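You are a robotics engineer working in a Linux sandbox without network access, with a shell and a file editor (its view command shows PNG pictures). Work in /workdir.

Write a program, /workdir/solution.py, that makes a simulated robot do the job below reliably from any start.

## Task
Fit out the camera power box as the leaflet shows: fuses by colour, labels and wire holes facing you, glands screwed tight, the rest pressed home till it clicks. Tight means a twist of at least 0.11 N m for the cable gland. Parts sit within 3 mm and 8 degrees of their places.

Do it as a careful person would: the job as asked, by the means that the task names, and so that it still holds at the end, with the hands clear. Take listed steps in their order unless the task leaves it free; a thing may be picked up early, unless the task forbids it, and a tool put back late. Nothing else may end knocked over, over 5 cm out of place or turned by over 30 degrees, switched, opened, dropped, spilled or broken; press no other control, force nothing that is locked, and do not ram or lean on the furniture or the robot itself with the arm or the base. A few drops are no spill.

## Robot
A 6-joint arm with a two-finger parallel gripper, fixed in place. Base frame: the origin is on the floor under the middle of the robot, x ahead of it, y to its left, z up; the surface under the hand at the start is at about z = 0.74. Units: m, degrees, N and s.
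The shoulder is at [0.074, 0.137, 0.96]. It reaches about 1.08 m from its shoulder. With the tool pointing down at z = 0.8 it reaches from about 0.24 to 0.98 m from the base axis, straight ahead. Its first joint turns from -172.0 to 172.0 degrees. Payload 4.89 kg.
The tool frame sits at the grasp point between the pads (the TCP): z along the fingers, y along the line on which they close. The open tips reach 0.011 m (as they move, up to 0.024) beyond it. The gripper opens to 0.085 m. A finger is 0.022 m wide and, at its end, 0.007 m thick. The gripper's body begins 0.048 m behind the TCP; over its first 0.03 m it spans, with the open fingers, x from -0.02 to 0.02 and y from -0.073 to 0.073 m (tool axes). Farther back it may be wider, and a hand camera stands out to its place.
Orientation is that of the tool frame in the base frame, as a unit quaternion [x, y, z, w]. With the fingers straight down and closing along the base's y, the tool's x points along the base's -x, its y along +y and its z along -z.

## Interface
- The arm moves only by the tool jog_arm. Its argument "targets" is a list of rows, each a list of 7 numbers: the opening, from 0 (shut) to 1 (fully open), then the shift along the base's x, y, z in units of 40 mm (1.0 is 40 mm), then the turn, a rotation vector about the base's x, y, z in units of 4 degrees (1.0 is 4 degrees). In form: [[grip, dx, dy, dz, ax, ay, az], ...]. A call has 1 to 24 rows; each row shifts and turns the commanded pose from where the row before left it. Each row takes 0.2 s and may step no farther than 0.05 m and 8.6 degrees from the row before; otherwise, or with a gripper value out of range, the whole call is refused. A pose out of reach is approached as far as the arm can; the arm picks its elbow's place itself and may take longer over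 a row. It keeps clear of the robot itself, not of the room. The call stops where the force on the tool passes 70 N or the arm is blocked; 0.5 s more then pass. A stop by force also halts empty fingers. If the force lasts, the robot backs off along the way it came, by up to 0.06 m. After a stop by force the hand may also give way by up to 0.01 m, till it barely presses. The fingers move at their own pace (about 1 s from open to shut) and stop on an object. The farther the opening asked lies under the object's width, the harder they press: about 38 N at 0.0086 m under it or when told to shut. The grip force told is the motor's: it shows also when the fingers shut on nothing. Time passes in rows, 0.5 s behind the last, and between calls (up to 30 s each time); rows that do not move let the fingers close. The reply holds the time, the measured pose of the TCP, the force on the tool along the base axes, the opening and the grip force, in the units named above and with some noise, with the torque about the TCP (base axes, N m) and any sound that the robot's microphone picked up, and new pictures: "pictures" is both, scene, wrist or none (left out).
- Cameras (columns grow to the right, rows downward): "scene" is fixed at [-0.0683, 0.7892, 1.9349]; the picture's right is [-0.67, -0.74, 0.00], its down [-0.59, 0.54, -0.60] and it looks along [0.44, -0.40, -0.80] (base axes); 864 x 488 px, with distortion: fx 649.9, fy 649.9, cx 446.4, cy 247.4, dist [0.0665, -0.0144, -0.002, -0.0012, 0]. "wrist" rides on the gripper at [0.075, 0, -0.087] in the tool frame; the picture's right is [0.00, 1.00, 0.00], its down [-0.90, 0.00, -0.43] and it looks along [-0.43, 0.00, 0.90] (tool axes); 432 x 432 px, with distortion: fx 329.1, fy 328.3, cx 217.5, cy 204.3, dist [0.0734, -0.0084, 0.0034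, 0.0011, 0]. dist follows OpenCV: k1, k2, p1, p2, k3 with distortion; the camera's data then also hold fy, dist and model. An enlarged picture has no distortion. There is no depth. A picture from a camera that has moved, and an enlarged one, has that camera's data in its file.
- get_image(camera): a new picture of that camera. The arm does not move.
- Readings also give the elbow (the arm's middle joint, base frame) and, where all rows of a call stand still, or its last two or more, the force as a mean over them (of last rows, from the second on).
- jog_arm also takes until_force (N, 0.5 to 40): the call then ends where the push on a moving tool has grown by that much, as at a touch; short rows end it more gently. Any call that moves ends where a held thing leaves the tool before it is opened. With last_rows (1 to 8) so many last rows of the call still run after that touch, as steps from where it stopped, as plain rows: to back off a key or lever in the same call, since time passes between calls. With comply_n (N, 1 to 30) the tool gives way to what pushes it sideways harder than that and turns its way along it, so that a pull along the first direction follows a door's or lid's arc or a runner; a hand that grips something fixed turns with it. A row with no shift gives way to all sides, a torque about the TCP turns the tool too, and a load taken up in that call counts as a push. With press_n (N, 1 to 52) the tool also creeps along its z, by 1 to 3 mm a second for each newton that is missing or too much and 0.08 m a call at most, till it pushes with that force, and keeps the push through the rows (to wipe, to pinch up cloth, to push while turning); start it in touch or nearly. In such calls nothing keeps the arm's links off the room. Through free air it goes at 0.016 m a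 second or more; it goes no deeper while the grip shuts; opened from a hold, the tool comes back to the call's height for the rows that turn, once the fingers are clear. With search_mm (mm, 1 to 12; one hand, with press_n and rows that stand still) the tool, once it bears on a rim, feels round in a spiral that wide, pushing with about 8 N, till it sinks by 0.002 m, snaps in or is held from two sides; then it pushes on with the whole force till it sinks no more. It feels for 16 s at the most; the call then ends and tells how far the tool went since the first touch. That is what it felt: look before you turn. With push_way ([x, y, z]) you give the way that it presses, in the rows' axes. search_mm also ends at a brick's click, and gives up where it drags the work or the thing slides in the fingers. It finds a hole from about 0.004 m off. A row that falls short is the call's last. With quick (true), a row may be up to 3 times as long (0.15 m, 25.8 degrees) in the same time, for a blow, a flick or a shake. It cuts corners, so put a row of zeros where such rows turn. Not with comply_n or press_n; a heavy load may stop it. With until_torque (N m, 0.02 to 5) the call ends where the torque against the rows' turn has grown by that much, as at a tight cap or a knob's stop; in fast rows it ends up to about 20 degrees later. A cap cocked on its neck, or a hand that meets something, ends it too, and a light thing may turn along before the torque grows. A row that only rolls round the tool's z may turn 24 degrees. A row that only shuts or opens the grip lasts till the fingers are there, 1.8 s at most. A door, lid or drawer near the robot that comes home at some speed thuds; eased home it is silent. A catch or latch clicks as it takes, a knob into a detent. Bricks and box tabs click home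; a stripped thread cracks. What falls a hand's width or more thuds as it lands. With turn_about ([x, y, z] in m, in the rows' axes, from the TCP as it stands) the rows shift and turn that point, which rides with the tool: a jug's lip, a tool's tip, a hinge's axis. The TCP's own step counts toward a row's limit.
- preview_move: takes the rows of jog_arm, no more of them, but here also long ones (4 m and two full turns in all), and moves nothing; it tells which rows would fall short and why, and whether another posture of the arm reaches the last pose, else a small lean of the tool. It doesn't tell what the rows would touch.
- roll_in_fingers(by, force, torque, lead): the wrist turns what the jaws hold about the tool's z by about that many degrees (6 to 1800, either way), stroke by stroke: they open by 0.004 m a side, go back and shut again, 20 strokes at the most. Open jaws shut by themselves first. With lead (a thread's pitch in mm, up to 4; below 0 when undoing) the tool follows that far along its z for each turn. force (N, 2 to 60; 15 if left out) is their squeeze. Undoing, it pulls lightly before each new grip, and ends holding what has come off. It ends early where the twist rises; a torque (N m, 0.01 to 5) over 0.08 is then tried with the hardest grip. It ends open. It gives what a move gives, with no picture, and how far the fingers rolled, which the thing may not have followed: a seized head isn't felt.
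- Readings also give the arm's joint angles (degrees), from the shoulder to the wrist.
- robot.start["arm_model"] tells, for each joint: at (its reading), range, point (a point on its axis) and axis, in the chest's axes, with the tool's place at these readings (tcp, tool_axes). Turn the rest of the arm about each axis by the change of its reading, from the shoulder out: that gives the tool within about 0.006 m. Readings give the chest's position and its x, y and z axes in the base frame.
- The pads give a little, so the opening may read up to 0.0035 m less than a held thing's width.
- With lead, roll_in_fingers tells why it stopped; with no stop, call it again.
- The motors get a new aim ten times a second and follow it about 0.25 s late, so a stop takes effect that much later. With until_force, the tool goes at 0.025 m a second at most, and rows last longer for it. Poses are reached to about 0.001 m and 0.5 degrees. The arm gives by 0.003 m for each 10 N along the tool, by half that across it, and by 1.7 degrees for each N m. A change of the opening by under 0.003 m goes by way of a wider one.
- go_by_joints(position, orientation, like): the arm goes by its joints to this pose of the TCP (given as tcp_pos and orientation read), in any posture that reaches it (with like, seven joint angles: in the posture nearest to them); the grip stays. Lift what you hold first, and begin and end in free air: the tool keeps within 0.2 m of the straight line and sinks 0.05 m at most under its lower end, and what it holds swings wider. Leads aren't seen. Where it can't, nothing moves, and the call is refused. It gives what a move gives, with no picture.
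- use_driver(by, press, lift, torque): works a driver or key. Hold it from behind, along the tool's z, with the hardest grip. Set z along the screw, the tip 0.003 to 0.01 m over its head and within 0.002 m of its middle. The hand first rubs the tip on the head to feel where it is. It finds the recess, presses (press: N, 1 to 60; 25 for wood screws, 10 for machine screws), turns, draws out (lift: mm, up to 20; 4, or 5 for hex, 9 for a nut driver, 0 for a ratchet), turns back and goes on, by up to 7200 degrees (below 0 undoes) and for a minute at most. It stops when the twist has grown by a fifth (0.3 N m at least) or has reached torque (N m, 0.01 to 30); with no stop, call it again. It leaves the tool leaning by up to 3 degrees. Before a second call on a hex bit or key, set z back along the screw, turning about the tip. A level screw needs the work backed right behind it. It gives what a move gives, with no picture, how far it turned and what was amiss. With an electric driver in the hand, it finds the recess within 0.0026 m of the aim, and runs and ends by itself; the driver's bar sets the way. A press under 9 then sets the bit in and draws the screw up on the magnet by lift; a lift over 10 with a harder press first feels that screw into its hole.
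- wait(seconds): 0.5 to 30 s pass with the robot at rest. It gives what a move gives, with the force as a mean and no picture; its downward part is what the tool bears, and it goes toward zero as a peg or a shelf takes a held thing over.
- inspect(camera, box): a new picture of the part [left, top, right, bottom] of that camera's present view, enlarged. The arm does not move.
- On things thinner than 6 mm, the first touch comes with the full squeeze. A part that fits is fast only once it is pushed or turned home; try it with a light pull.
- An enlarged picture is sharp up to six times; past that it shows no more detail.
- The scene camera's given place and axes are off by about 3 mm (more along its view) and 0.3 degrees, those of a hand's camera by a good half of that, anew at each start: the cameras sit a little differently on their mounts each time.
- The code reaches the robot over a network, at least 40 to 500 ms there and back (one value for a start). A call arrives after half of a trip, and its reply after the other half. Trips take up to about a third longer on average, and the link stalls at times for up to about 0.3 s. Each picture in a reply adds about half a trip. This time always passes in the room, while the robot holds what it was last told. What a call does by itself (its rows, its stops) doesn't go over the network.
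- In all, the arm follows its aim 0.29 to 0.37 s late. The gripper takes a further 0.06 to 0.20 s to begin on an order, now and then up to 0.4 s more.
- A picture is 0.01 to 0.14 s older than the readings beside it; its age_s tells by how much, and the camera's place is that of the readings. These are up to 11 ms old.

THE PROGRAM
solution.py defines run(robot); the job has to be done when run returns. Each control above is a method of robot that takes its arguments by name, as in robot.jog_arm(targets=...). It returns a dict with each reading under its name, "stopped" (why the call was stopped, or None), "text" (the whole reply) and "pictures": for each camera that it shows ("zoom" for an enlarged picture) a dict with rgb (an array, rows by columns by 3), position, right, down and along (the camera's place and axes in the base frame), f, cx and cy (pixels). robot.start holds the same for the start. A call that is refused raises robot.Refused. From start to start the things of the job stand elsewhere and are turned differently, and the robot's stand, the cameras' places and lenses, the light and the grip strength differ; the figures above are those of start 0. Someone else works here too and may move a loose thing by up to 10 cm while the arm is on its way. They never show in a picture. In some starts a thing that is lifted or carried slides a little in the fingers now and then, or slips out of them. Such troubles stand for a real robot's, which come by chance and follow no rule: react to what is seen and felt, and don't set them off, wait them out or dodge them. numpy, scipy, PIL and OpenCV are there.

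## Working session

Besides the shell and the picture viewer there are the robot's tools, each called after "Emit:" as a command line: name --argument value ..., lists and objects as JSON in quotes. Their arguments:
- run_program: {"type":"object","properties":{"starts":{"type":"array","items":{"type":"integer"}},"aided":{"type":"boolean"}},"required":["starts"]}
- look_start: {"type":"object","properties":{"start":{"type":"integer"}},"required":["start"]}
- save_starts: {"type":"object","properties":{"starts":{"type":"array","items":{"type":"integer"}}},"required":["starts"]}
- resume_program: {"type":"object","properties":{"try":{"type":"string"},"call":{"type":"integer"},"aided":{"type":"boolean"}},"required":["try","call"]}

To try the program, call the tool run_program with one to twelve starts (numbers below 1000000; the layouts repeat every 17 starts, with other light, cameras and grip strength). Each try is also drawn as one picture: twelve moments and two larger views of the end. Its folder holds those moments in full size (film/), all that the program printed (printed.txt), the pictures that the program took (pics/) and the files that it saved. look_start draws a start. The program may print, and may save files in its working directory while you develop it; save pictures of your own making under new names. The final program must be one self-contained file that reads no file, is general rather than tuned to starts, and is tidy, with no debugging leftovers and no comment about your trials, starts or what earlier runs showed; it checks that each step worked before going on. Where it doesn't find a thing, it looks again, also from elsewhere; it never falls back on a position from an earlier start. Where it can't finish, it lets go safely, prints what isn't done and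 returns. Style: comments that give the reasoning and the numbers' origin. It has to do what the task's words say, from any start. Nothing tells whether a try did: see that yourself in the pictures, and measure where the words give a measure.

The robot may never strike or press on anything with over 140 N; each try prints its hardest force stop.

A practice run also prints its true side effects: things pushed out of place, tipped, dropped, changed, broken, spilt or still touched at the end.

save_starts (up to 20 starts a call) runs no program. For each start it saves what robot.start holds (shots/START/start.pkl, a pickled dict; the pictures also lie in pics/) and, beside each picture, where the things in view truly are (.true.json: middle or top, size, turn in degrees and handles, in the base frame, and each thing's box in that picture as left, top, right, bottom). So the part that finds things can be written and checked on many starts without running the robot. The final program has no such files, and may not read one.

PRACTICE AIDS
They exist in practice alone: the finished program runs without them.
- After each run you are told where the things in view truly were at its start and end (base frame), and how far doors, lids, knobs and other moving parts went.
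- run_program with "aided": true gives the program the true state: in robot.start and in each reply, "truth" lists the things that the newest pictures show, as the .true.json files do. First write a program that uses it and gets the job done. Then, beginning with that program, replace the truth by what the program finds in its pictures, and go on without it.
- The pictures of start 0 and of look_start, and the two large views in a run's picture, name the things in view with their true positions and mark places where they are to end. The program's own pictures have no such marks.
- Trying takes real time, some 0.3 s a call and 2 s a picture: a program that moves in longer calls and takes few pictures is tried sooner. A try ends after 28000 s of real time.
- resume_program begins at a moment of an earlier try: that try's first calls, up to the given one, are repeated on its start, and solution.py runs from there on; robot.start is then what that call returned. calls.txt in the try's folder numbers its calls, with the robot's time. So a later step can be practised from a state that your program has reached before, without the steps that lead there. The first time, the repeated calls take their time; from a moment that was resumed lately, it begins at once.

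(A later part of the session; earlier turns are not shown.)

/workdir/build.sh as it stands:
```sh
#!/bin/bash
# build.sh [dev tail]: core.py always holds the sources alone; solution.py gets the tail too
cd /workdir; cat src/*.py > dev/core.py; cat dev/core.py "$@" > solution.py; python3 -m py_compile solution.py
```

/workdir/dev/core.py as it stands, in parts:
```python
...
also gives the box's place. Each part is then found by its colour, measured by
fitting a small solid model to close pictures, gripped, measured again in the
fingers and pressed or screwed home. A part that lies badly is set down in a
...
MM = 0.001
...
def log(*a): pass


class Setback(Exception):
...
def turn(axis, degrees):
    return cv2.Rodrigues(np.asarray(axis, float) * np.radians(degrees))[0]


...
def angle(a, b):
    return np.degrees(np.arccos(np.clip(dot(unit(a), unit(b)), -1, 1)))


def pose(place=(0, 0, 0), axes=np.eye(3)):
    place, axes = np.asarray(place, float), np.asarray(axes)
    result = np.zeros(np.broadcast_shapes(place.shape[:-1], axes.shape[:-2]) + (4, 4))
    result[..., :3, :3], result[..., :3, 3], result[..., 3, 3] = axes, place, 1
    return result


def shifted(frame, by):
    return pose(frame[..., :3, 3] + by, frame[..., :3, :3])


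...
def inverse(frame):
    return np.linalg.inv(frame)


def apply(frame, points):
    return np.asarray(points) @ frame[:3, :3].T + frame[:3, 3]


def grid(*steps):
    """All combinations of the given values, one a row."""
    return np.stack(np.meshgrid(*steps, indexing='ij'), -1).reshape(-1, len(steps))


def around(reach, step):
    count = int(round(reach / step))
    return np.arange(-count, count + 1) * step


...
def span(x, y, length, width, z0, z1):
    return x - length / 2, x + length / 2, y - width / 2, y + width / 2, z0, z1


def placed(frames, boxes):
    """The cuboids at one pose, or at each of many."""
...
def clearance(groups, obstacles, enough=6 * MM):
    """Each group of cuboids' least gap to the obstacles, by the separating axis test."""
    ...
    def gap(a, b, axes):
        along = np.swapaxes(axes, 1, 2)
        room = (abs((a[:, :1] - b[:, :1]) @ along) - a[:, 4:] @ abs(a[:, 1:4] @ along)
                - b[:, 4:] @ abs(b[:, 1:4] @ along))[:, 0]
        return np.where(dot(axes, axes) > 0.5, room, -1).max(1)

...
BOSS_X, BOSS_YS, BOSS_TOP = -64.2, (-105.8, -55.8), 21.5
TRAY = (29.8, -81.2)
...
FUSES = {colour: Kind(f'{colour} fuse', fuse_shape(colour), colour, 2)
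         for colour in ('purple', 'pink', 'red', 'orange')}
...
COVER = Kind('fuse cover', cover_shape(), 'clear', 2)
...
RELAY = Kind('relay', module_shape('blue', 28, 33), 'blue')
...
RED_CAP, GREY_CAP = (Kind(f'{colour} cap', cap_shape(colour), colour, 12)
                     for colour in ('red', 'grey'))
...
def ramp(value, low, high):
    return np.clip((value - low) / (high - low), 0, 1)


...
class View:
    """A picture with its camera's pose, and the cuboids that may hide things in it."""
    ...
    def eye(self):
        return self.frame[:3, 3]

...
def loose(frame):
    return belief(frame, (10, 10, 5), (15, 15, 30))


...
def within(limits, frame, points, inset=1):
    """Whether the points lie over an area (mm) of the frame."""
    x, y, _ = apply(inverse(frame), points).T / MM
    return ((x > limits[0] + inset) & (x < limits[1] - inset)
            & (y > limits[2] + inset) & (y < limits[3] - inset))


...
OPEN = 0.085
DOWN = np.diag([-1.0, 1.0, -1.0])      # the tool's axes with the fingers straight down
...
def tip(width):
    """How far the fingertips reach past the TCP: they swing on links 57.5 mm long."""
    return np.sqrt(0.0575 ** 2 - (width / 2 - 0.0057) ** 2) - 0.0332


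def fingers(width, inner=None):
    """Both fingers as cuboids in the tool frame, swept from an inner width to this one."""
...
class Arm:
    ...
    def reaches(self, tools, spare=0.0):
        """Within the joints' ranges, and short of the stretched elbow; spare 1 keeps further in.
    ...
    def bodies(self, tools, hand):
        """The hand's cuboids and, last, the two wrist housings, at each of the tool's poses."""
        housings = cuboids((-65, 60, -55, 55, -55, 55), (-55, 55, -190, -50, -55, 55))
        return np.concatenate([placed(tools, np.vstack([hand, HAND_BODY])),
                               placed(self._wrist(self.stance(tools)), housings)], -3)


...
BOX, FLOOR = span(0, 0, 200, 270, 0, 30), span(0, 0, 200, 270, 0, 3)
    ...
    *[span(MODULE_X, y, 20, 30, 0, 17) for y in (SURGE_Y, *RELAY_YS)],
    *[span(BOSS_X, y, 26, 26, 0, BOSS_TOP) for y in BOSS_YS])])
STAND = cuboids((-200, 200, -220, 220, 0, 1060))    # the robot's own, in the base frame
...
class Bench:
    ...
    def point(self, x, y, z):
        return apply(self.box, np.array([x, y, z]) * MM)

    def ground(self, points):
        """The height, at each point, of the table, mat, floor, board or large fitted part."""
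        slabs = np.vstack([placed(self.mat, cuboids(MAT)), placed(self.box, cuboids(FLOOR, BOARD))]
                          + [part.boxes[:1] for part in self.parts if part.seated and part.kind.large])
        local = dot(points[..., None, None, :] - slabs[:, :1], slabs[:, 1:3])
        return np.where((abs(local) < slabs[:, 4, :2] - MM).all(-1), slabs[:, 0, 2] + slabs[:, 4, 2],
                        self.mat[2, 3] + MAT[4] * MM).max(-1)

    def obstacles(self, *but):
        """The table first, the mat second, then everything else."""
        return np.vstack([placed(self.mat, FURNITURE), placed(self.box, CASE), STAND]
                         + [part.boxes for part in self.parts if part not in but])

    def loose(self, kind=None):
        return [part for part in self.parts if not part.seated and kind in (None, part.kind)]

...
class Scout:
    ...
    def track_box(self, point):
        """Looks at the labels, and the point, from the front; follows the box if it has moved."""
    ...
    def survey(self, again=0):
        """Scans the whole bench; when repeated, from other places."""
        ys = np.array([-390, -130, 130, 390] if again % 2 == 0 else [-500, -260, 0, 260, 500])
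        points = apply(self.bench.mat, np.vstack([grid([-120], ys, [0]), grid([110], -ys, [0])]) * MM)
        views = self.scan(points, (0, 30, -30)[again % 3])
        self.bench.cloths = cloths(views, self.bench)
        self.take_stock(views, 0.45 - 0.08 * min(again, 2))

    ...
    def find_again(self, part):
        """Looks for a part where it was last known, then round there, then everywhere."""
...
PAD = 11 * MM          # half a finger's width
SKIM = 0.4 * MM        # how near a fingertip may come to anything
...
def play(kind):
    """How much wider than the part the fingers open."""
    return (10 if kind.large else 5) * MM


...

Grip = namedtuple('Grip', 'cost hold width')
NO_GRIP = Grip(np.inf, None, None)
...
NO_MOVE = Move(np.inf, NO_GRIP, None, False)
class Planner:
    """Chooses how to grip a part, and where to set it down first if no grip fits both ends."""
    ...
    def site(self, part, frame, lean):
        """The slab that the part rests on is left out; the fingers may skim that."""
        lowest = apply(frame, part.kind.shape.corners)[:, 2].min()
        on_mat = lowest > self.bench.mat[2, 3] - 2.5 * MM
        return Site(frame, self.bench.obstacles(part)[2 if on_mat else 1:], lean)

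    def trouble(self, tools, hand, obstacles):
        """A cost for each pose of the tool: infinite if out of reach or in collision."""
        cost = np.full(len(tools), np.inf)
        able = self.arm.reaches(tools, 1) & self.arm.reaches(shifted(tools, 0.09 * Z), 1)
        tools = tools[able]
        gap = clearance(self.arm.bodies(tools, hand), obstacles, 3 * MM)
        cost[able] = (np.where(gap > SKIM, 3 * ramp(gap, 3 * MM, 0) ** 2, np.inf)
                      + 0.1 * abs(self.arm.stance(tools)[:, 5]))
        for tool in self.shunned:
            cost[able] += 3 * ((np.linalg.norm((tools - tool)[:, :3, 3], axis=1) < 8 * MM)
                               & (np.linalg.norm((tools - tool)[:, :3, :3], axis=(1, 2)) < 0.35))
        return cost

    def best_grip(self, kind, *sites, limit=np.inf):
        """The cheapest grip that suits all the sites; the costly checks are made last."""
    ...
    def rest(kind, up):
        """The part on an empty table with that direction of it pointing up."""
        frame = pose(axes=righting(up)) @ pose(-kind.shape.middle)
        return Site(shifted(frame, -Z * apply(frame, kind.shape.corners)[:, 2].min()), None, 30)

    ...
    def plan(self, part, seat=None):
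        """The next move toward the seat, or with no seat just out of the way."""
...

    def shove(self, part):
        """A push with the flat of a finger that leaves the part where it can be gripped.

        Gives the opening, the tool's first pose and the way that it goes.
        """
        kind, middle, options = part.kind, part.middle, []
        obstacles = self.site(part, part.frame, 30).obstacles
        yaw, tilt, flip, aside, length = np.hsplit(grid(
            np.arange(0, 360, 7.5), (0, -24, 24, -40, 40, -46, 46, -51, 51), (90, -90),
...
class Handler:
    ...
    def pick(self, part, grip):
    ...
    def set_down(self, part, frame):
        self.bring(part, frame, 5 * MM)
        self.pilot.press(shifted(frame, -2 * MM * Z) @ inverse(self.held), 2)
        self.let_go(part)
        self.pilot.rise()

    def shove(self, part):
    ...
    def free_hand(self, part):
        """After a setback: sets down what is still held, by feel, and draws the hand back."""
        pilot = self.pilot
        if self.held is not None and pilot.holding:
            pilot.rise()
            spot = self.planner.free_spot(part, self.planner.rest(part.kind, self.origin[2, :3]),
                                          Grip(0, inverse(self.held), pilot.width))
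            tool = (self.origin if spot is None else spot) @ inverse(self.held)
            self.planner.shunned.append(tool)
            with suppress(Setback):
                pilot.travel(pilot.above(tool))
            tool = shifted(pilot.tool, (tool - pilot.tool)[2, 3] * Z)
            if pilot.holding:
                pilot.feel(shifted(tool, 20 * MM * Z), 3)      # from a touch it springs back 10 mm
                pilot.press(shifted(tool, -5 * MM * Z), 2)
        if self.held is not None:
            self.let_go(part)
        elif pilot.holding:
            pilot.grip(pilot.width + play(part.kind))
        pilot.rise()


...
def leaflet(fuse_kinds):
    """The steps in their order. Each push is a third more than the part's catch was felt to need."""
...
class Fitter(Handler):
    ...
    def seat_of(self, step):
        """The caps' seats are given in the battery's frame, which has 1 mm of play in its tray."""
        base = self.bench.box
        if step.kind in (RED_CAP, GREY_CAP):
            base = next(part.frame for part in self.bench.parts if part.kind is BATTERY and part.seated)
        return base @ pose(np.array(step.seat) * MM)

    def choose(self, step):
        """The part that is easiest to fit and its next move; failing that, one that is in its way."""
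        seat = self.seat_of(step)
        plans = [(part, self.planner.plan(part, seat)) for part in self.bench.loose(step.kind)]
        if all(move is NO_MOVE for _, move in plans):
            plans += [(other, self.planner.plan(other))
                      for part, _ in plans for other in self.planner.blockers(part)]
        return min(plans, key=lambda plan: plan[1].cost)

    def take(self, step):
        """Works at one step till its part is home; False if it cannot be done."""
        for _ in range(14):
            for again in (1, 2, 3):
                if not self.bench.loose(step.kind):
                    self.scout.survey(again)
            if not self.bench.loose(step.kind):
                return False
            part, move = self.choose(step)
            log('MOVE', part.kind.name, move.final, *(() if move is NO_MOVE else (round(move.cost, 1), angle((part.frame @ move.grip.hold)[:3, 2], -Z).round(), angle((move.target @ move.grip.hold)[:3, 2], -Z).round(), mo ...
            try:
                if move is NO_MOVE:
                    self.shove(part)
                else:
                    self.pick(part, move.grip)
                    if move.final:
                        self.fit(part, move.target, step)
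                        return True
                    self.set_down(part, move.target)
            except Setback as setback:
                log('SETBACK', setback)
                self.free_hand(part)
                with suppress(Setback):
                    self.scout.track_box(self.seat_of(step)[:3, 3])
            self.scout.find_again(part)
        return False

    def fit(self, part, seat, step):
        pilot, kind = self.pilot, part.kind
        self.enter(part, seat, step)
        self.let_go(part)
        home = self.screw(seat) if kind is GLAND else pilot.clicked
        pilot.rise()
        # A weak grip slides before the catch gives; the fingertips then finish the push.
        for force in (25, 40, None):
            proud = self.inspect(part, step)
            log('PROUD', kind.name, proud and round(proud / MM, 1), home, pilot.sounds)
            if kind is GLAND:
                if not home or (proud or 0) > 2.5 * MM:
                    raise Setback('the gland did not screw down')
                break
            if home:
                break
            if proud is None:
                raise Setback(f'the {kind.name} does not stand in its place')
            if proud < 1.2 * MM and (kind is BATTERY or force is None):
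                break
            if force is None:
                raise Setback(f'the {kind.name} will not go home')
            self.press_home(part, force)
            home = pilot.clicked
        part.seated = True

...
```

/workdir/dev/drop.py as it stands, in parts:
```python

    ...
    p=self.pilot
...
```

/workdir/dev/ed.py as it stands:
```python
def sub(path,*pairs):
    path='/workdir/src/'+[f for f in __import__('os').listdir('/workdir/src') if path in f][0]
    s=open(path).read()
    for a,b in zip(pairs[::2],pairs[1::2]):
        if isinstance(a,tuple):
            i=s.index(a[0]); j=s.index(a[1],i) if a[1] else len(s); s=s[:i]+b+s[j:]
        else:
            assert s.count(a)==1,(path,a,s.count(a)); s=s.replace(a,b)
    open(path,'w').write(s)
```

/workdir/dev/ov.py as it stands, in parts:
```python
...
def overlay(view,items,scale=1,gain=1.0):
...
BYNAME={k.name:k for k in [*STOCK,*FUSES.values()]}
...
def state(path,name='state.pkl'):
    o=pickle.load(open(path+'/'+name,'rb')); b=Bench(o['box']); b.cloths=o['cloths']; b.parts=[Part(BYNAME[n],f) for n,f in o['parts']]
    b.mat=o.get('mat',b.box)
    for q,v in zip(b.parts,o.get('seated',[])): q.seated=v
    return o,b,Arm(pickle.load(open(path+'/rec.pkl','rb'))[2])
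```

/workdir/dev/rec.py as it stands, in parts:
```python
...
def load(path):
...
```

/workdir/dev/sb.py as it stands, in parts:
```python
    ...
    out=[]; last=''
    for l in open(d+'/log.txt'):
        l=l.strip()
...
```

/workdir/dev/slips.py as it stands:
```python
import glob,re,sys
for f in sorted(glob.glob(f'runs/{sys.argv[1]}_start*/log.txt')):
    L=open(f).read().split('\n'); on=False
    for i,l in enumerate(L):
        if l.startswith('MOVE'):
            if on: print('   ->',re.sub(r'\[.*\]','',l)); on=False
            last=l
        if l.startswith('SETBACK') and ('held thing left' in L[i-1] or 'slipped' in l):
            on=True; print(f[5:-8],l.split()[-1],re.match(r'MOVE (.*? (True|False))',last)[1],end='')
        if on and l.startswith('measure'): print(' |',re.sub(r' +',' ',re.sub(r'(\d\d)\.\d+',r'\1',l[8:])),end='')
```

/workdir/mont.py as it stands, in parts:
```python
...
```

```bash
cd /workdir; python3 dev/slips.py 012 | cut -c1-230; echo; python3 dev/sb.py 012 | sed -E 's/ #[0-9]+//g' | python3 -c "
import sys,itertools
for l in sys.stdin:
    h,r=l.strip().split(':',1); print(h,'; '.join(k+(f' x{n}' if n>1 else '') for k,n in [(k,len(list(g))) for k,g in itertools.groupby(x.strip() for x in r.split(';'))]))"
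```

```text
012_start28 #204 purple fuse True | purple fuse 2 0.93 0.11 [-124 203 3.17] 90   -> MOVE purple fuse True 26.0 51.0 39.0  #221
012_start28 #577 terminal block True | terminal block 2 0.68 0.01 [-60 116 19] 67 | terminal block 4 0.63 0.0 [-59 115 21] 86 | terminal block 6 0.62 0.01 [-74 104 20] 83 | terminal block 2 0.85 0.12 [-184 109 -0.81] 90   -> MOVE 
012_start28 #803 surge guard True | surge guard 2 0.72 0.0 [16 26 37] 58 | surge guard 4 0.84 0.09 [18 17 29] 91   -> MOVE surge guard False #814
012_start29 #138 gland True | gland 2 0.57 0.01 [-49 -84 29] 9 | gland 4 0.87 0.25 [-46 -80 21] 46   -> MOVE gland True 4.1 0.0 0.0  #149
012_start29 #237 purple fuse True | purple fuse 2 0.57 0.1 [-33 105 17] 85 | purple fuse 4 0.87 0.02 [-42 117 18] 90 | purple fuse 6 0.86 0.03 [-42 116 18] 90   -> MOVE purple fuse False 27.1 0.0 0.0  #253
012_start29 #292 purple fuse True | purple fuse 2 0.81 0.15 [-13 108 30] 13   -> MOVE purple fuse True 3.8 13.0 0.0  #299
012_start30 #199 purple fuse True | pink fuse 2 0.54 0.02 [-30 0.21 9.91] 93 | purple fuse 2 0.79 0.01 [-78 94 13] 102 | purple fuse 4 0.83 0.07 [-78 94 12] 91   -> MOVE purple fuse False 27.1 0.0 0.0  #228
012_start30 #415 purple fuse True | purple fuse 2 0.88 0.19 [-10 27 31] 5   -> MOVE purple fuse True 3.4 5.0 0.0  #422
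012_start31 #227 gland True | gland 2 0.79 0.17 [-44 -77 18] 98   -> MOVE gland False #234
012_start32 #803 grey cap True | grey cap 2 0.75 0.0 [ -5.26 -77 73] 8 | grey cap 4 0.72 0.01 [ -5.17 -77 73] 40 | grey cap 6 0.64 0.03 [ -5.47 -77 74] 42 | grey cap 2 0.73 0.01 [ -7.18 -73 65] 94 | grey cap 4 0.69 0.02 [ -4.35 -7
012_start33 #531 terminal block True | terminal block 2 0.73 0.01 [-60 105 17] 97 | terminal block 4 0.7 0.01 [-59 111 15] 91 | terminal block 6 0.63 0.03 [-58 112 15] 99 | terminal block 2 0.96 0.17 [-118 143 11] 1   -> MOVE term
012_start33 #612 terminal block True | terminal block 2 0.9 0.08 [-79 96 16] 90   -> MOVE terminal block True 5.8 0.0 0.0  #619
012_start33 #698 terminal block True | terminal block 2 0.63 0.02 [ 21 113 19] 76 | terminal block 4 0.67 0.02 [18 96 26] 87 | terminal block 6 0.9 0.11 [ 15 107 16] 91   -> MOVE terminal block False #714
012_start34 #140 gland True | gland 2 0.75 0.12 [-48 -78 21] 179 | gland 4 0.75 0.14 [-48 -78 21] 180 | gland 6 0.7 0.16 [-48 -78 21] 180   -> MOVE gland True 4.2 0.0 0.0  #166
012_start35 #315 red fuse True | orange fuse 2 0.62 0.06 [-12 80 31] 179 | orange fuse 4 0.63 0.19 [-12 80 31] 179 | orange fuse 6 0.6 0.0 [-12 80 31] 178 | pink fuse 2 0.85 0.08 [-92 247 2.28] 90 | red fuse 2 0.86 0.07 [-78 120 1

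28 arm stopped on its way; TB GONE; arm stopped on its way x2; SHOVE surge guard; fingers cannot get at surge guard; SHOVE surge guard; fingers cannot get at surge guard; SHOVE surge guard; fingers cannot get at surge guard; SHOVE surge guard; fingers cannot get at surge guard; SHOVE surge guard; fingers cannot get at surge guard; SHOVE surge guard; fingers cannot get at surge guard; SHOVE surge guard; fingers cannot get at surge guard; SHOVE surge guard; fingers cannot get at surge guard; SHOVE surge guard; fingers cannot get at surge guard; SHOVE surge guard; fingers cannot get at surge guard; SHOVE surge guard; fingers cannot get at surge guard; SHOVE surge guard; fingers cannot get at surge guard; SHOVE surge guard; fingers cannot get at surge guard
29 arm stopped on its way x3; SHOVE purple; fingers cannot get at purple; SHOVE purple; fingers cannot get at purple; SHOVE purple; fingers cannot get at purple; SHOVE purple; fingers cannot get at purple; SHOVE purple; fingers cannot get at purple; SHOVE purple; fingers cannot get at purple; SHOVE purple; fingers cannot get at purple; SHOVE purple; fingers cannot get at purple; SHOVE purple; fingers cannot get at purple; SHOVE purple; fingers cannot get at purple; SHOVE purple; fingers cannot get at purple; SHOVE purple; fingers cannot get at purple; SHOVE purple; fingers cannot get at purple; SHOVE purple; fingers cannot get at purple
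30 arm stopped on its way x2
31 gland GONE; arm stopped on its way; SHOVE gland; fingers cannot get at gland; SHOVE gland; fingers cannot get at gland; SHOVE gland; fingers cannot get at gland; SHOVE gland; fingers cannot get at gland; SHOVE gland; fingers cannot get at gland; SHOVE gland; fingers cannot get at gland; SHOVE gland; fingers cannot get at gland; SHOVE gland; fingers cannot get at gland; SHOVE gland; fingers cannot get at gland; SHOVE gland; fingers cannot get at gland; SHOVE gland; fingers cannot get at gland; SHOVE gland; fingers cannot get at gland
32 SURVEY done {'TB': 1}; arm stopped on its way; grey cap GONE
33 SURVEY done {'grey cap': 1}; SLIP; arm stopped on its way x2; SHOVE TB x2; fingers cannot get at TB; SHOVE TB; fingers cannot get at TB; SHOVE TB; fingers cannot get at TB; SHOVE TB; fingers cannot get at TB; SHOVE TB; fingers cannot get at TB; SHOVE TB; fingers cannot get at TB; SHOVE TB; fingers cannot get at TB; SHOVE TB; fingers cannot get at TB; SHOVE TB; fingers cannot get at TB; SHOVE TB; fingers cannot get at TB; SHOVE TB; fingers cannot get at TB
34 arm stopped on its way; SHOVE gland; fingers cannot get at gland; SHOVE gland; fingers cannot get at gland; SHOVE gland; fingers cannot get at gland; SHOVE gland; fingers cannot get at gland; SHOVE gland; fingers cannot get at gland; SHOVE gland; fingers cannot get at gland; SHOVE gland; fingers cannot get at gland; SHOVE gland; fingers cannot get at gland; SHOVE gland; fingers cannot get at gland; SHOVE gland; fingers cannot get at gland; SHOVE gland; fingers cannot get at gland; SHOVE gland; fingers cannot get at gland; SHOVE gland; fingers cannot get at gland; SHOVE gland; fingers cannot get at gland
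35 arm stopped on its way; SHOVE red; fingers cannot get at red; SHOVE red; fingers cannot get at red; SHOVE red; fingers cannot get at red; SHOVE red; fingers cannot get at red; SHOVE red; fingers cannot get at red; SHOVE red; fingers cannot get at red; SHOVE red; fingers cannot get at red; SHOVE red; fingers cannot get at red; SHOVE red; fingers cannot get at red; SHOVE red; fingers cannot get at red; SHOVE red; fingers cannot get at red; SHOVE red; fingers cannot get at red
```

```bash
cd /workdir/dev; export OMP_NUM_THREADS=1 OPENBLAS_NUM_THREADS=1; cat sb.py | head -20; sed -n '/^BOARD\|^COLUMNS\|^FUSE_X\|^BOSS\|^MAT\|^TRAY\|^LABEL_X\|^SURGE_Y\|^MODULE\|^TERMINAL_X/p' core.py; cat > stuck.py <<'E'
from ov import *
from rec import load
import re
# stuck.py RUN starts : last close pictures of the part that could not be got at
ims=[]
for s in sys.argv[2:]:
    d=f'/workdir/runs/{sys.argv[1]}_start{s}'; L=open(d+'/log.txt').read()
    name,n=re.findall(r'MOVE (.*?) False #(\d+)',L)[-1]; n=int(n)
    o,b,arm=state(d,f'st/{n}.pkl'); R=load(d+'/rec.pkl')
    v=View(R[n][2]['pictures']['zoom'],o['corr'],o['white'])
    ps=[p for p in b.loose(BYNAME[name]) if within(BOX,b.box,p.middle)]
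    for p in ps: print(s,n,name,apply(inverse(b.box),p.middle)/MM,(inverse(b.box)@p.frame)[:3,2],(inverse(b.box)@p.frame)[:3,0])
    im=cv2.resize(overlay(v,[(p.kind.shape,p.frame) for p in ps],gain=1.3),(380,380)); ims.append(cv2.putText(im,s,(2,16),0,0.6,(255,0,255)))
ims+=[0*ims[0]]*(-len(ims)%3)
cv2.imwrite('/workdir/v/a.png',np.vstack([np.hstack(ims[i:i+3]) for i in range(0,len(ims),3)]))
E
python3 stuck.py 012 28 29 31 33 34 35
```

```text
# setbacks of a run, short
import sys,glob,re
for d in sorted(glob.glob(f'/workdir/runs/{sys.argv[1]}_start*'),key=lambda d:int(d.split('start')[1])):
    out=[]; last=''
    for l in open(d+'/log.txt'):
        l=l.strip()
        if l.startswith('SETBACK'): out.append(('SLIP ' + l.split()[-1]) if 'left the tool' in last else l[8:])
        elif re.match(r'MOVE .* False #',l): out.append('SHOVE'+l[4:].replace(' False',''))
        elif l.startswith(('Traceback','box lost','BATTEST','STOP')) or (l.startswith('SURVEY') and '{}' not in l): out.append(l)
        elif re.search(r'heard: [^\']*(pop|crack)',l): out.append(l.split()[0]+' '+re.search(r'heard: [^\']*',l)[0])
        if l.startswith('#'): last=l
    t='; '.join(out)
    for a,b in (('the ',''),('terminal block','TB'),('is not where it was','GONE'),('fingers did not close squarely on','UNSQ'),('has slid and needs a new grip','SLID'),('met something on its way down','MET'),('fingers met something on their way to','FMET'),('does not go into its place','NOGO'),(' fuse','')): t=t.replace(a,b)
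    print(d.split('start')[1]+':',t)
BOARD_TOP = 9.3
COLUMNS = (0, 27, 54, 81, 108)                # y of the five channels
LABEL_X, FUSE_X, TERMINAL_X, MODULE_X = -35.0, -12.0, -58.0, 42.0
SURGE_Y, RELAY_YS = 7.0, (59.0, 105.0)
BOSS_X, BOSS_YS, BOSS_TOP = -64.2, (-105.8, -55.8), 21.5
TRAY = (29.8, -81.2)
BOARD = span(-10, 54, 152, 150, 3, BOARD_TOP)
MAT = span(-10, 0, 300, 760, -8, 0)
28 934 surge guard [18.36 17.35 28.94] [ 0.02  1.   -0.04] [0.89 0.   0.46]
29 485 purple fuse [-42.72 117.04  18.65] [-1.   -0.05  0.  ] [-0.  0. -1.]
31 308 gland [-44.96 -77.57  19.14] [-0.47 -0.87 -0.14] [ 0.2   0.05 -0.98]
33 793 terminal block [ 15.93 107.59  16.41] [-0.28  0.96 -0.  ] [ 0. -0. -1.]
33 793 terminal block [-77.3  110.46  15.94] [1.   0.01 0.  ] [-0. -0.  1.]
34 282 gland [-78.36 -80.19  18.57] [ 0.98 -0.15 -0.12] [0.16 0.24 0.96]
35 411 red fuse [-77.83 121.47  11.53] [-0.21 -0.98 -0.  ] [-0.98  0.21  0.  ]
```

View /workdir/v/a.png

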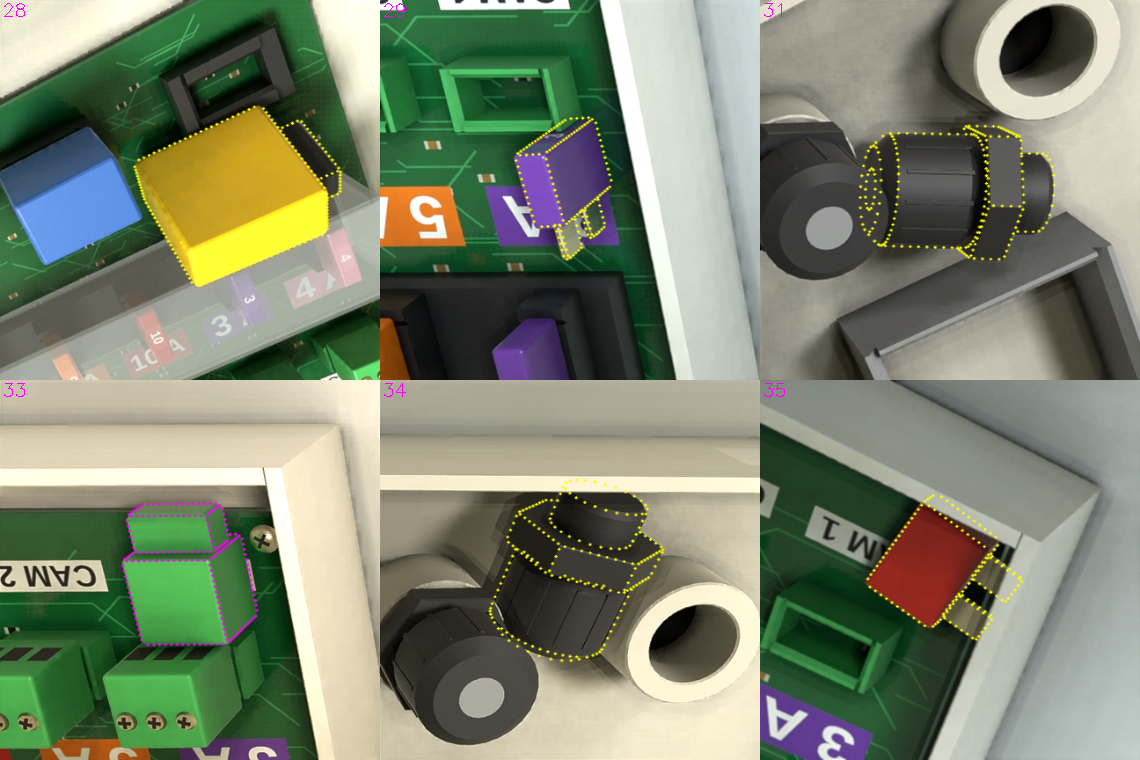

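```bash
cd /workdir/dev; export OMP_NUM_THREADS=1 OPENBLAS_NUM_THREADS=1; sed -n '/^def cuboids/,/^def behind/p' core.py; cat > inbox.py <<'E'
from ov import *
import os,collections
# random resting poses inside the box, at the stage at which that part is carried
def cases(n=90):
    rng=np.random.default_rng(1); out=[]
    while len(out)<n:
        o,b,arm=state('/workdir/runs/011_start%d'%rng.choice([16,17,18,19,20,21,22,25,26,27]))
        steps=leaflet([p.kind for p in b.parts if p.kind in FUSES.values()]); k=rng.integers(len(steps))
        if steps[k].kind.large: continue
        def seat(s): return b.box@(pose(np.array([*TRAY,6])*MM) if s.kind in (RED_CAP,GREY_CAP) else np.eye(4))@pose(np.array(s.seat)*MM)
        for s in steps[:k]:
            p=b.loose(s.kind)[0]; p.frame=seat(s); p.seated=True
        s=steps[k]; p=b.loose(s.kind)[0]; obst=b.obstacles(p)
        ups=[Y,-Y]*4+[X] if s.kind in FUSES.values() else [Z,X,-X,Y,-Y]
        for t in range(200):
            xy=b.point(rng.uniform(-95,95),rng.uniform(-130,0) if s.kind.round else rng.uniform(-20,130),0); xy[2]=b.ground(xy)
            if np.linalg.norm(xy[:2]-seat(s)[:2,3])>0.08: continue
            f=pose(xy,turn(Z,rng.uniform(0,360)))@Planner.rest(s.kind,ups[rng.integers(len(ups))]).frame
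            if clearance(placed(shifted(f,MM*Z),s.kind.shape.boxes)[None],obst)[0]>-0.001*s.kind.round: p.frame=f; out.append((b,arm,p,seat(s),'')); break
    return out
def real():
    out=[]
    for s,n,name in ((28,814,'surge guard'),(29,485,'purple fuse'),(31,308,'gland'),(33,793,'terminal block'),(34,282,'gland'),(35,411,'red fuse')):
        o,b,arm=state(f'/workdir/runs/012_start{s}',f'st/{n}.pkl'); st=[t for t in leaflet([FUSES[c] for c in ('pink','purple','red','orange','purple')]) if t.kind.name==name][-1]
        out+=[(b,arm,p,b.box@pose(np.array(st.seat)*MM),s) for p in b.loose(BYNAME[name]) if within(BOX,b.box,p.middle)]
    return out
if __name__=='__main__':
    C=collections.defaultdict(str); t0=time.time(); tm=0
    for b,arm,p,seat,tag in real()+cases():
        pl=Planner(arm,b); t=time.time(); m=pl.plan(p,seat); r='.' if m.cost<50 else 'o'; tm=max(tm,time.time()-t)
        if m is NO_MOVE:
            try: pl.shove(p); r='s'
            except Setback: r='X'
        C['real' if tag else p.kind.name.split()[-1]]+=r
    for k,v in C.items(): print(k,v)
    print(collections.Counter(''.join(C.values())),round(time.time()-t0),round(tm,1))
E
python3 inbox.py
```

```text
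def cuboids(*spans):
    """Cuboids from (x0, x1, y0, y1, z0, z1) in mm. Rows: middle, three axes, half sizes."""
    ends = np.array(spans, float).reshape(-1, 3, 2) * MM
    result = np.zeros((len(ends), 5, 3))
    result[:, 0], result[:, 1:4] = ends.mean(2), np.eye(3)
    result[:, 4] = abs(ends[..., 1] - ends[..., 0]) / 2
    return result


def span(x, y, length, width, z0, z1):
    return x - length / 2, x + length / 2, y - width / 2, y + width / 2, z0, z1


def placed(frames, boxes):
    """The cuboids at one pose, or at each of many."""
    result = np.empty(frames.shape[:-2] + boxes.shape)
    result[..., :4, :] = boxes[:, :4] @ np.swapaxes(frames[..., None, :3, :3], -1, -2)
    result[..., 0, :] += frames[..., None, :3, 3]
    result[..., 4, :] = boxes[:, 4]
    return result


def extent(boxes):
    """Half sizes along the base's axes."""
    return (abs(boxes[..., 1:4, :]) * boxes[..., 4, :, None]).sum(-2)


def bottom_of(boxes):
    return (boxes[..., 0, 2] - extent(boxes)[..., 2]).min(-1)


def clearance(groups, obstacles, enough=6 * MM):
    """Each group of cuboids' least gap to the obstacles, by the separating axis test."""
    result = np.full(len(groups), enough)
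    if not len(groups) or not len(obstacles):
        return result
    boxes = groups.reshape(-1, 5, 3)
    reach, size = extent(boxes) + enough, extent(obstacles)
    near = np.ones((len(boxes), len(obstacles)), bool)
    for k in range(3):
        near &= abs(boxes[:, 0, k, None] - obstacles[:, 0, k]) < reach[:, k, None] + size[:, k]
    i, j = np.nonzero(near)

    def gap(a, b, axes):
        along = np.swapaxes(axes, 1, 2)
        room = (abs((a[:, :1] - b[:, :1]) @ along) - a[:, 4:] @ abs(a[:, 1:4] @ along)
                - b[:, 4:] @ abs(b[:, 1:4] @ along))[:, 0]
        return np.where(dot(axes, axes) > 0.5, room, -1).max(1)

    a, b = boxes[i], obstacles[j]
    by_faces = gap(a, b, np.concatenate([a[:, 1:4], b[:, 1:4]], 1))
    close = by_faces < enough
    a, b = a[close], b[close]
    by_edges = gap(a, b, unit(cross(a[:, 1:4, None], b[:, None, 1:4]).reshape(-1, 9, 3)))
    np.minimum.at(result, i[close] // groups.shape[1], np.maximum(by_faces[close], by_edges))
    return result


def behind(points, eye, boxes):
real XXXXXXX
block ..................sss..sX
gland ..XX..XXX
fuse s......ss.sX..ss..s.s.ss.ss
relay .....s.s.....
cap X.XXXX...XX
guard ..s..
Counter({'.': 57, 'X': 21, 's': 19}) 129 0.5
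```

```bash
cd /workdir/dev; export OMP_NUM_THREADS=1 OPENBLAS_NUM_THREADS=1; sed -n '/^class Shape/,/def block/p' core.py | head -50; cat > snatch.py <<'E'
from inbox import *
import core
def pinches(part):
    faces=part.kind.shape.faces; faces=faces[::max(1,len(faces)//700)]
    points,normals=apply(part.frame,faces[:,:3])-part.middle,faces[:,3:]@part.frame[:3,:3].T
    tools,widths,costs=[],[],[]
    for yaw,roll,tilt in grid(np.arange(0,360,7.5),around(10,10),around(45,15)):
        axes=turn(Z,yaw)@turn(X,roll)@turn(Y,tilt)@DOWN
        (x,y,z),facing=(points@axes).T,normals@axes[:,1]
        if min(facing.max(),-facing.min())<0.95: continue
        offsets=grid(around(15*MM,3*MM),z.min()+np.array([2.5,4,6,9,12,15])*MM)
        under=(abs(x-offsets[:,:1])<PAD)&(z<offsets[:,1:])
        ends=[np.where(under,side*y,-1).max(1) for side in (-1,1)]
        area=np.min([(under&(side*facing>0.95)&(side*y>end[:,None]-2.5*MM)).mean(1) for side,end in zip((-1,1),ends)],0)
        for k in np.flatnonzero(area>0.012):
            w=ends[0][k]+ends[1][k]
            tools.append(pose(part.middle+axes@[offsets[k,0],(ends[1][k]-ends[0][k])/2,offsets[k,1]-tip(w)],axes)); widths.append(np.ceil(w/MM*2)/2*MM); costs.append(0.1/area[k]+(tilt/30)**2)
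    return np.array(tools),np.array(widths),np.array(costs)
for b,arm,p,seat,tag in real()+cases():
    pl=Planner(arm,b); m=pl.plan(p,seat)
    if m is NO_MOVE:
        t=time.time(); tools,widths,costs=pinches(p); ob=pl.site(p,p.frame,30).obstacles; gap=np.full(len(tools),-1.0); ok=arm.reaches(tools,1)
        for w in np.unique(widths):
            c=(widths==w)&ok; gap[c]=clearance(arm.bodies(tools[c],fingers(w+3*MM,w)),ob,3*MM)
        print(tag,p.kind.name.split()[-1],round(gap.max()/MM,1),'Y' if pl.best_grip(p.kind,pl.site(p,p.frame,30)) is not NO_GRIP else '',end=' | ')
print(round(time.time()-t,1),len(tools))
E
python3 snatch.py
```

```text
class Shape:
    """Convex solids and painted patches (given in mm), kept as sample points.

    An edge sample holds its place, its direction, the normals of its two faces,
    the radius that rounds it and whether it shows only as an outline. A face
    sample holds its place, its normal and its paint.
    """

    def __init__(self, step):
        self.step = step * MM
        self.edges, self.faces = np.zeros((0, 14)), np.zeros((0, 6))
        self.paints = np.zeros(0, str)
        self.solids, self.corners, self.boxes = [], np.zeros((0, 3)), cuboids()
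        self.middle, self.radius = np.zeros(3), 0.0

    def block(self, limits, paint, rounding=0.0):
28 guard 3.0  | 29 fuse 3.0 Y | 31 gland -1.3  | 33 block -1.8  | 33 block -2.2  | 34 gland -1.4  | 35 fuse -4.3  |  fuse 1.2  |  cap -1.2  |  guard 3.0  |  fuse -0.5  |  fuse 0.0  |  fuse -1.0  |  fuse 3.0 Y |  cap -4.0  |  cap -3.8  |  cap -4.3  |  relay 3.0  |  cap 1.6  |  fuse -0.6  |  gland 1.8  |  fuse 3.0 Y |  gland 2.5  |  relay 3.0  |  block 3.0  |  block 3.0  |  fuse 3.0 Y |  cap -0.3  |  cap -0.4  |  fuse 0.7  |  block 2.4  |  fuse 3.0 Y |  fuse 1.2  |  gland 3.0  |  gland 3.0  |  fuse 1.0  |  block 3.0  |  gland -1.7  |  block 1.9  |  fuse 2.5  | 0.4 6176
```

```bash
cd /workdir/dev; export OMP_NUM_THREADS=1 OPENBLAS_NUM_THREADS=1; python3 - <<'E'
from ed import sub
sub('45_','''    *[span(BOSS_X, y, 26, 26, 0, BOSS_TOP) for y in BOSS_YS])])''',
'''    *[span(BOSS_X, y, *size, 0, BOSS_TOP)           # round, and 26 mm across
      for y in BOSS_YS for size in ((26, 14), (22, 22), (14, 26))])])''')
sub('60_','''Grip = namedtuple(''','''def ways_to_pinch(part):
    """The like for slight and slanting holds on a part as it lies, in the base frame."""
    shape, tools, widths, costs = part.kind.shape, [], [], []
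    points = apply(part.frame, shape.faces[:, :3]) - part.middle
    normals = shape.faces[:, 3:] @ part.frame[:3, :3].T
    for yaw, roll, tilt in grid(np.arange(0, 360, 7.5), around(10, 10), around(45, 15)):
        axes = turn(Z, yaw) @ turn(X, roll) @ turn(Y, tilt) @ DOWN
        (x, y, z), facing = (points @ axes).T, normals @ axes[:, 1]
        if facing.max() < 0.95:                   # friction holds a face that slants by 18 degrees
            continue
        offsets = grid(around(15 * MM, 3 * MM), z.min() + np.array([2.5, 4, 6, 9, 12, 15]) * MM)
        between = (abs(x - offsets[:, :1]) < PAD) & (z < offsets[:, 1:])
        low, high = np.where(between, y, 1).min(1), np.where(between, y, -1).max(1)
        area = (shape.step / MM) ** 2 * np.minimum(
            (between & (facing < -0.95) & (y < low[:, None] + 2.5 * MM)).sum(1),
            (between & (facing > 0.95) & (y > high[:, None] - 2.5 * MM)).sum(1))
        good = (area > 12) & (high - low < OPEN - 5 * MM)
        width = np.round(2 * (high - low)[good], 3) / 2
        places = np.c_[offsets[good, 0], (high + low)[good] / 2, offsets[good, 1] - tip(width)]
        tools.append(pose(part.middle + places @ axes.T, axes))
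        widths.append(width)
        costs.append(30 / np.sqrt(area[good]) + (tilt / 30) ** 2)
    return np.concatenate(tools), np.concatenate(widths), np.concatenate(costs)


Grip = namedtuple(''',
'''    def trouble(self, tools, hand, obstacles):''','''    def trouble(self, tools, hand, obstacles, least=SKIM):''',
'''np.where(gap > SKIM, 3 * ramp(gap, 3 * MM, 0) ** 2, np.inf)''','''np.where(gap > least, (3 - gap / MM) ** 2 / 3, np.inf)''',
'''    def shove(self, part):''','''    def pinch(self, part):
        """A grip that will just lift a part out of a tight spot.

        The fingers open only 3 mm wider than the part, and may use up the 1.5 mm
        by which their cuboids overstate them.
        """
        tools, widths, cost = ways_to_pinch(part)
        obstacles = self.bench.obstacles(part)
        for width in np.unique(widths):
            chosen = widths == width
            cost[chosen] += self.trouble(tools[chosen], fingers(width + 3 * MM, width), obstacles, -1.5 * MM)
        k = cost.argmin()
        grip = Grip(cost[k], inverse(part.frame) @ tools[k], widths[k] + 3 * MM - play(part.kind))
        return grip if grip.cost < np.inf else NO_GRIP

    def shove(self, part):''')
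sub('80_',('''        seat = self.seat_of(step)
        plans =''','''        if all(move is NO_MOVE'''),'''        seat, parts = self.seat_of(step), self.bench.loose(step.kind)
        # One that has fallen into the box goes first, before others hem it in.
        parts = [part for part in parts if within(BOX, self.bench.box, part.middle)] or parts
        plans = [(part, self.planner.plan(part, seat)) for part in parts]
''',('''        for _ in range(14):''','''    def fit(self'''),'''        for attempt in range(16):
            for again in (1, 2, 3):
                if not self.bench.loose(step.kind):
                    self.scout.survey(again)
            if not self.bench.loose(step.kind):
                return False
            part, move = self.choose(step)
            log('MOVE', part.kind.name, move.final, *(() if move is NO_MOVE else (round(move.cost, 1), angle((part.frame @ move.grip.hold)[:3, 2], -Z).round(), angle((move.target @ move.grip.hold)[:3, 2], -Z).round(), move.grip.hold[:3, 3] / MM)))
            nudged = within(BOX, self.bench.box, part.middle, -15)      # the box stands loose
            try:
                if move is NO_MOVE:
                    self.dislodge(part, pinch=attempt % 3 < 2)
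                else:
                    self.pick(part, move.grip)
                    if move.final:
                        self.fit(part, move.target, step)
                        return True
                    self.set_down(part, move.target)
            except Setback as setback:
                log('SETBACK', setback)
                self.free_hand(part)
                nudged = True
            if nudged:
                with suppress(Setback):
                    self.scout.track_box(self.seat_of(step)[:3, 3])
            self.scout.find_again(part)
        return False

''')
sub('70_','''    def shove(self, part):''','''    def dislodge(self, part, pinch):
        """Gets a part out of a spot where no proper grip fits, by a pinch or else a shove."""
        grip = self.planner.pinch(part) if pinch else NO_GRIP
        if grip is NO_GRIP:
            self.shove(part)
        else:
            log('PINCH', round(grip.cost, 1), grip.width)
            self.pick(part, grip)
            self.free_hand(part)

    def shove(self, part):''','''"""After a setback: sets down what is still held, by feel, and draws the hand back."""''','''"""Sets down what is held, by feel and on a clear spot, and draws the hand back."""''')
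E
cd ..; ./build.sh dev/devlog.py dev/drop.py; cd dev; python3 - <<'E'
from inbox import *
for b,arm,p,seat,tag in real()+cases():
    pl=Planner(arm,b); m=pl.plan(p,seat)
    if m is NO_MOVE:
        t=time.time(); g=pl.pinch(p); print(tag,p.kind.name.split()[-1],round(g.cost,1),end=' |')
print(time.time()-t)
o,b,arm=state('/workdir/runs/011_start23'); pl=Planner(arm,b)
for p in b.loose(RELAY)+b.loose(COVER): t=time.time(); print(pl.pinch(p).cost,time.time()-t)
E
```

```text
28 guard 4.5 |29 fuse 7.4 |31 gland 10.0 |33 block inf |33 block inf |34 gland 9.4 |35 fuse inf | block 4.3 | fuse inf | fuse inf | cap 3.9 | fuse inf | block 8.3 | block 4.6 | fuse 9.6 | fuse 8.6 | cap 8.3 | gland 4.9 | fuse 12.6 | fuse 7.8 | cap inf | cap inf | cap inf | relay 3.4 | cap 8.2 | fuse 13.3 | fuse inf | fuse inf | block 13.7 | fuse 12.5 | fuse inf | block 4.5 | block 5.2 | cap 12.1 | gland 5.4 | gland 3.6 | fuse 11.7 | block 5.0 | gland 10.2 | block 6.2 | fuse 6.9 | fuse inf | gland 11.5 |0.6949284076690674
2.3366736445268304 0.317385196685791
8.964943679064156 0.23750782012939453
inf 0.2856791019439697
```

```bash
cd /workdir/dev; python3 - <<'E'
from ed import sub
sub('60_',('''        The fingers open only 3 mm wider''','''    def shove(self'''),'''        The fingers open 2 mm less than usual, and may use up the 1.5 mm by which
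        their cuboids overstate them.
        """
        tools, widths, cost = ways_to_pinch(part)
        obstacles = self.bench.obstacles(part)
        for width in np.unique(widths):
            hand = fingers(width - 2 * MM + play(part.kind), width)
            cost[widths == width] += self.trouble(tools[widths == width], hand, obstacles, -1.5 * MM)
        if cost.min(initial=np.inf) == np.inf:
            return NO_GRIP
        return Grip(cost.min(), inverse(part.frame) @ tools[cost.argmin()], widths[cost.argmin()] - 2 * MM)

''')
E
cat > sb.py <<'E'
# setbacks of a run, short
import sys,glob,re,itertools
for d in sorted(glob.glob(f'/workdir/runs/{sys.argv[1]}_start*'),key=lambda d:int(d.split('start')[1])):
    out=[]; last=''
    for l in open(d+'/log.txt'):
        l=l.strip()
        if 'cannot get at' in l: out[-1]='STUCK'
        elif l.startswith('PINCH'): out[-1]=out[-1].replace('SHOVE','PINCH '+l.split()[1])
        elif l.startswith('SETBACK'): out.append(('DROP ' if '(dev)' in last else 'SLIP ') + l.split()[-1] if 'left the tool' in last else l[8:])
        elif re.match(r'MOVE .* False #',l): out.append('SHOVE'+l[4:].replace(' False',''))
        elif l.startswith(('Traceback','box lost','BATTEST','STOP')) or (l.startswith('SURVEY') and '{}' not in l): out.append(l)
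        elif re.search(r'heard: [^\']*(pop|crack)',l): out.append(l.split()[0]+' '+re.search(r'heard: [^\']*',l)[0])
        if l.startswith(('#','the held')): last=l
    t='; '.join(k+(f' x{n}' if n>1 else '') for k,n in [(k,len(list(g))) for k,g in itertools.groupby(out)])
    for a,b in (('the ',''),('terminal block','TB'),('is not where it was','GONE'),('fingers did not close squarely on','UNSQ'),('has slid and needs a new grip','SLID'),('has shifted too far in fingers','SHIFT'),('met something on its way down','MET'),('fingers met something on their way to','FMET'),('does not go into its place','NOGO'),(' fuse','')): t=t.replace(a,b)
    print(d.split('start')[1]+':',t)
E
cd ..; ./build.sh dev/devlog.py dev/drop.py
```

```text
(no output)
```

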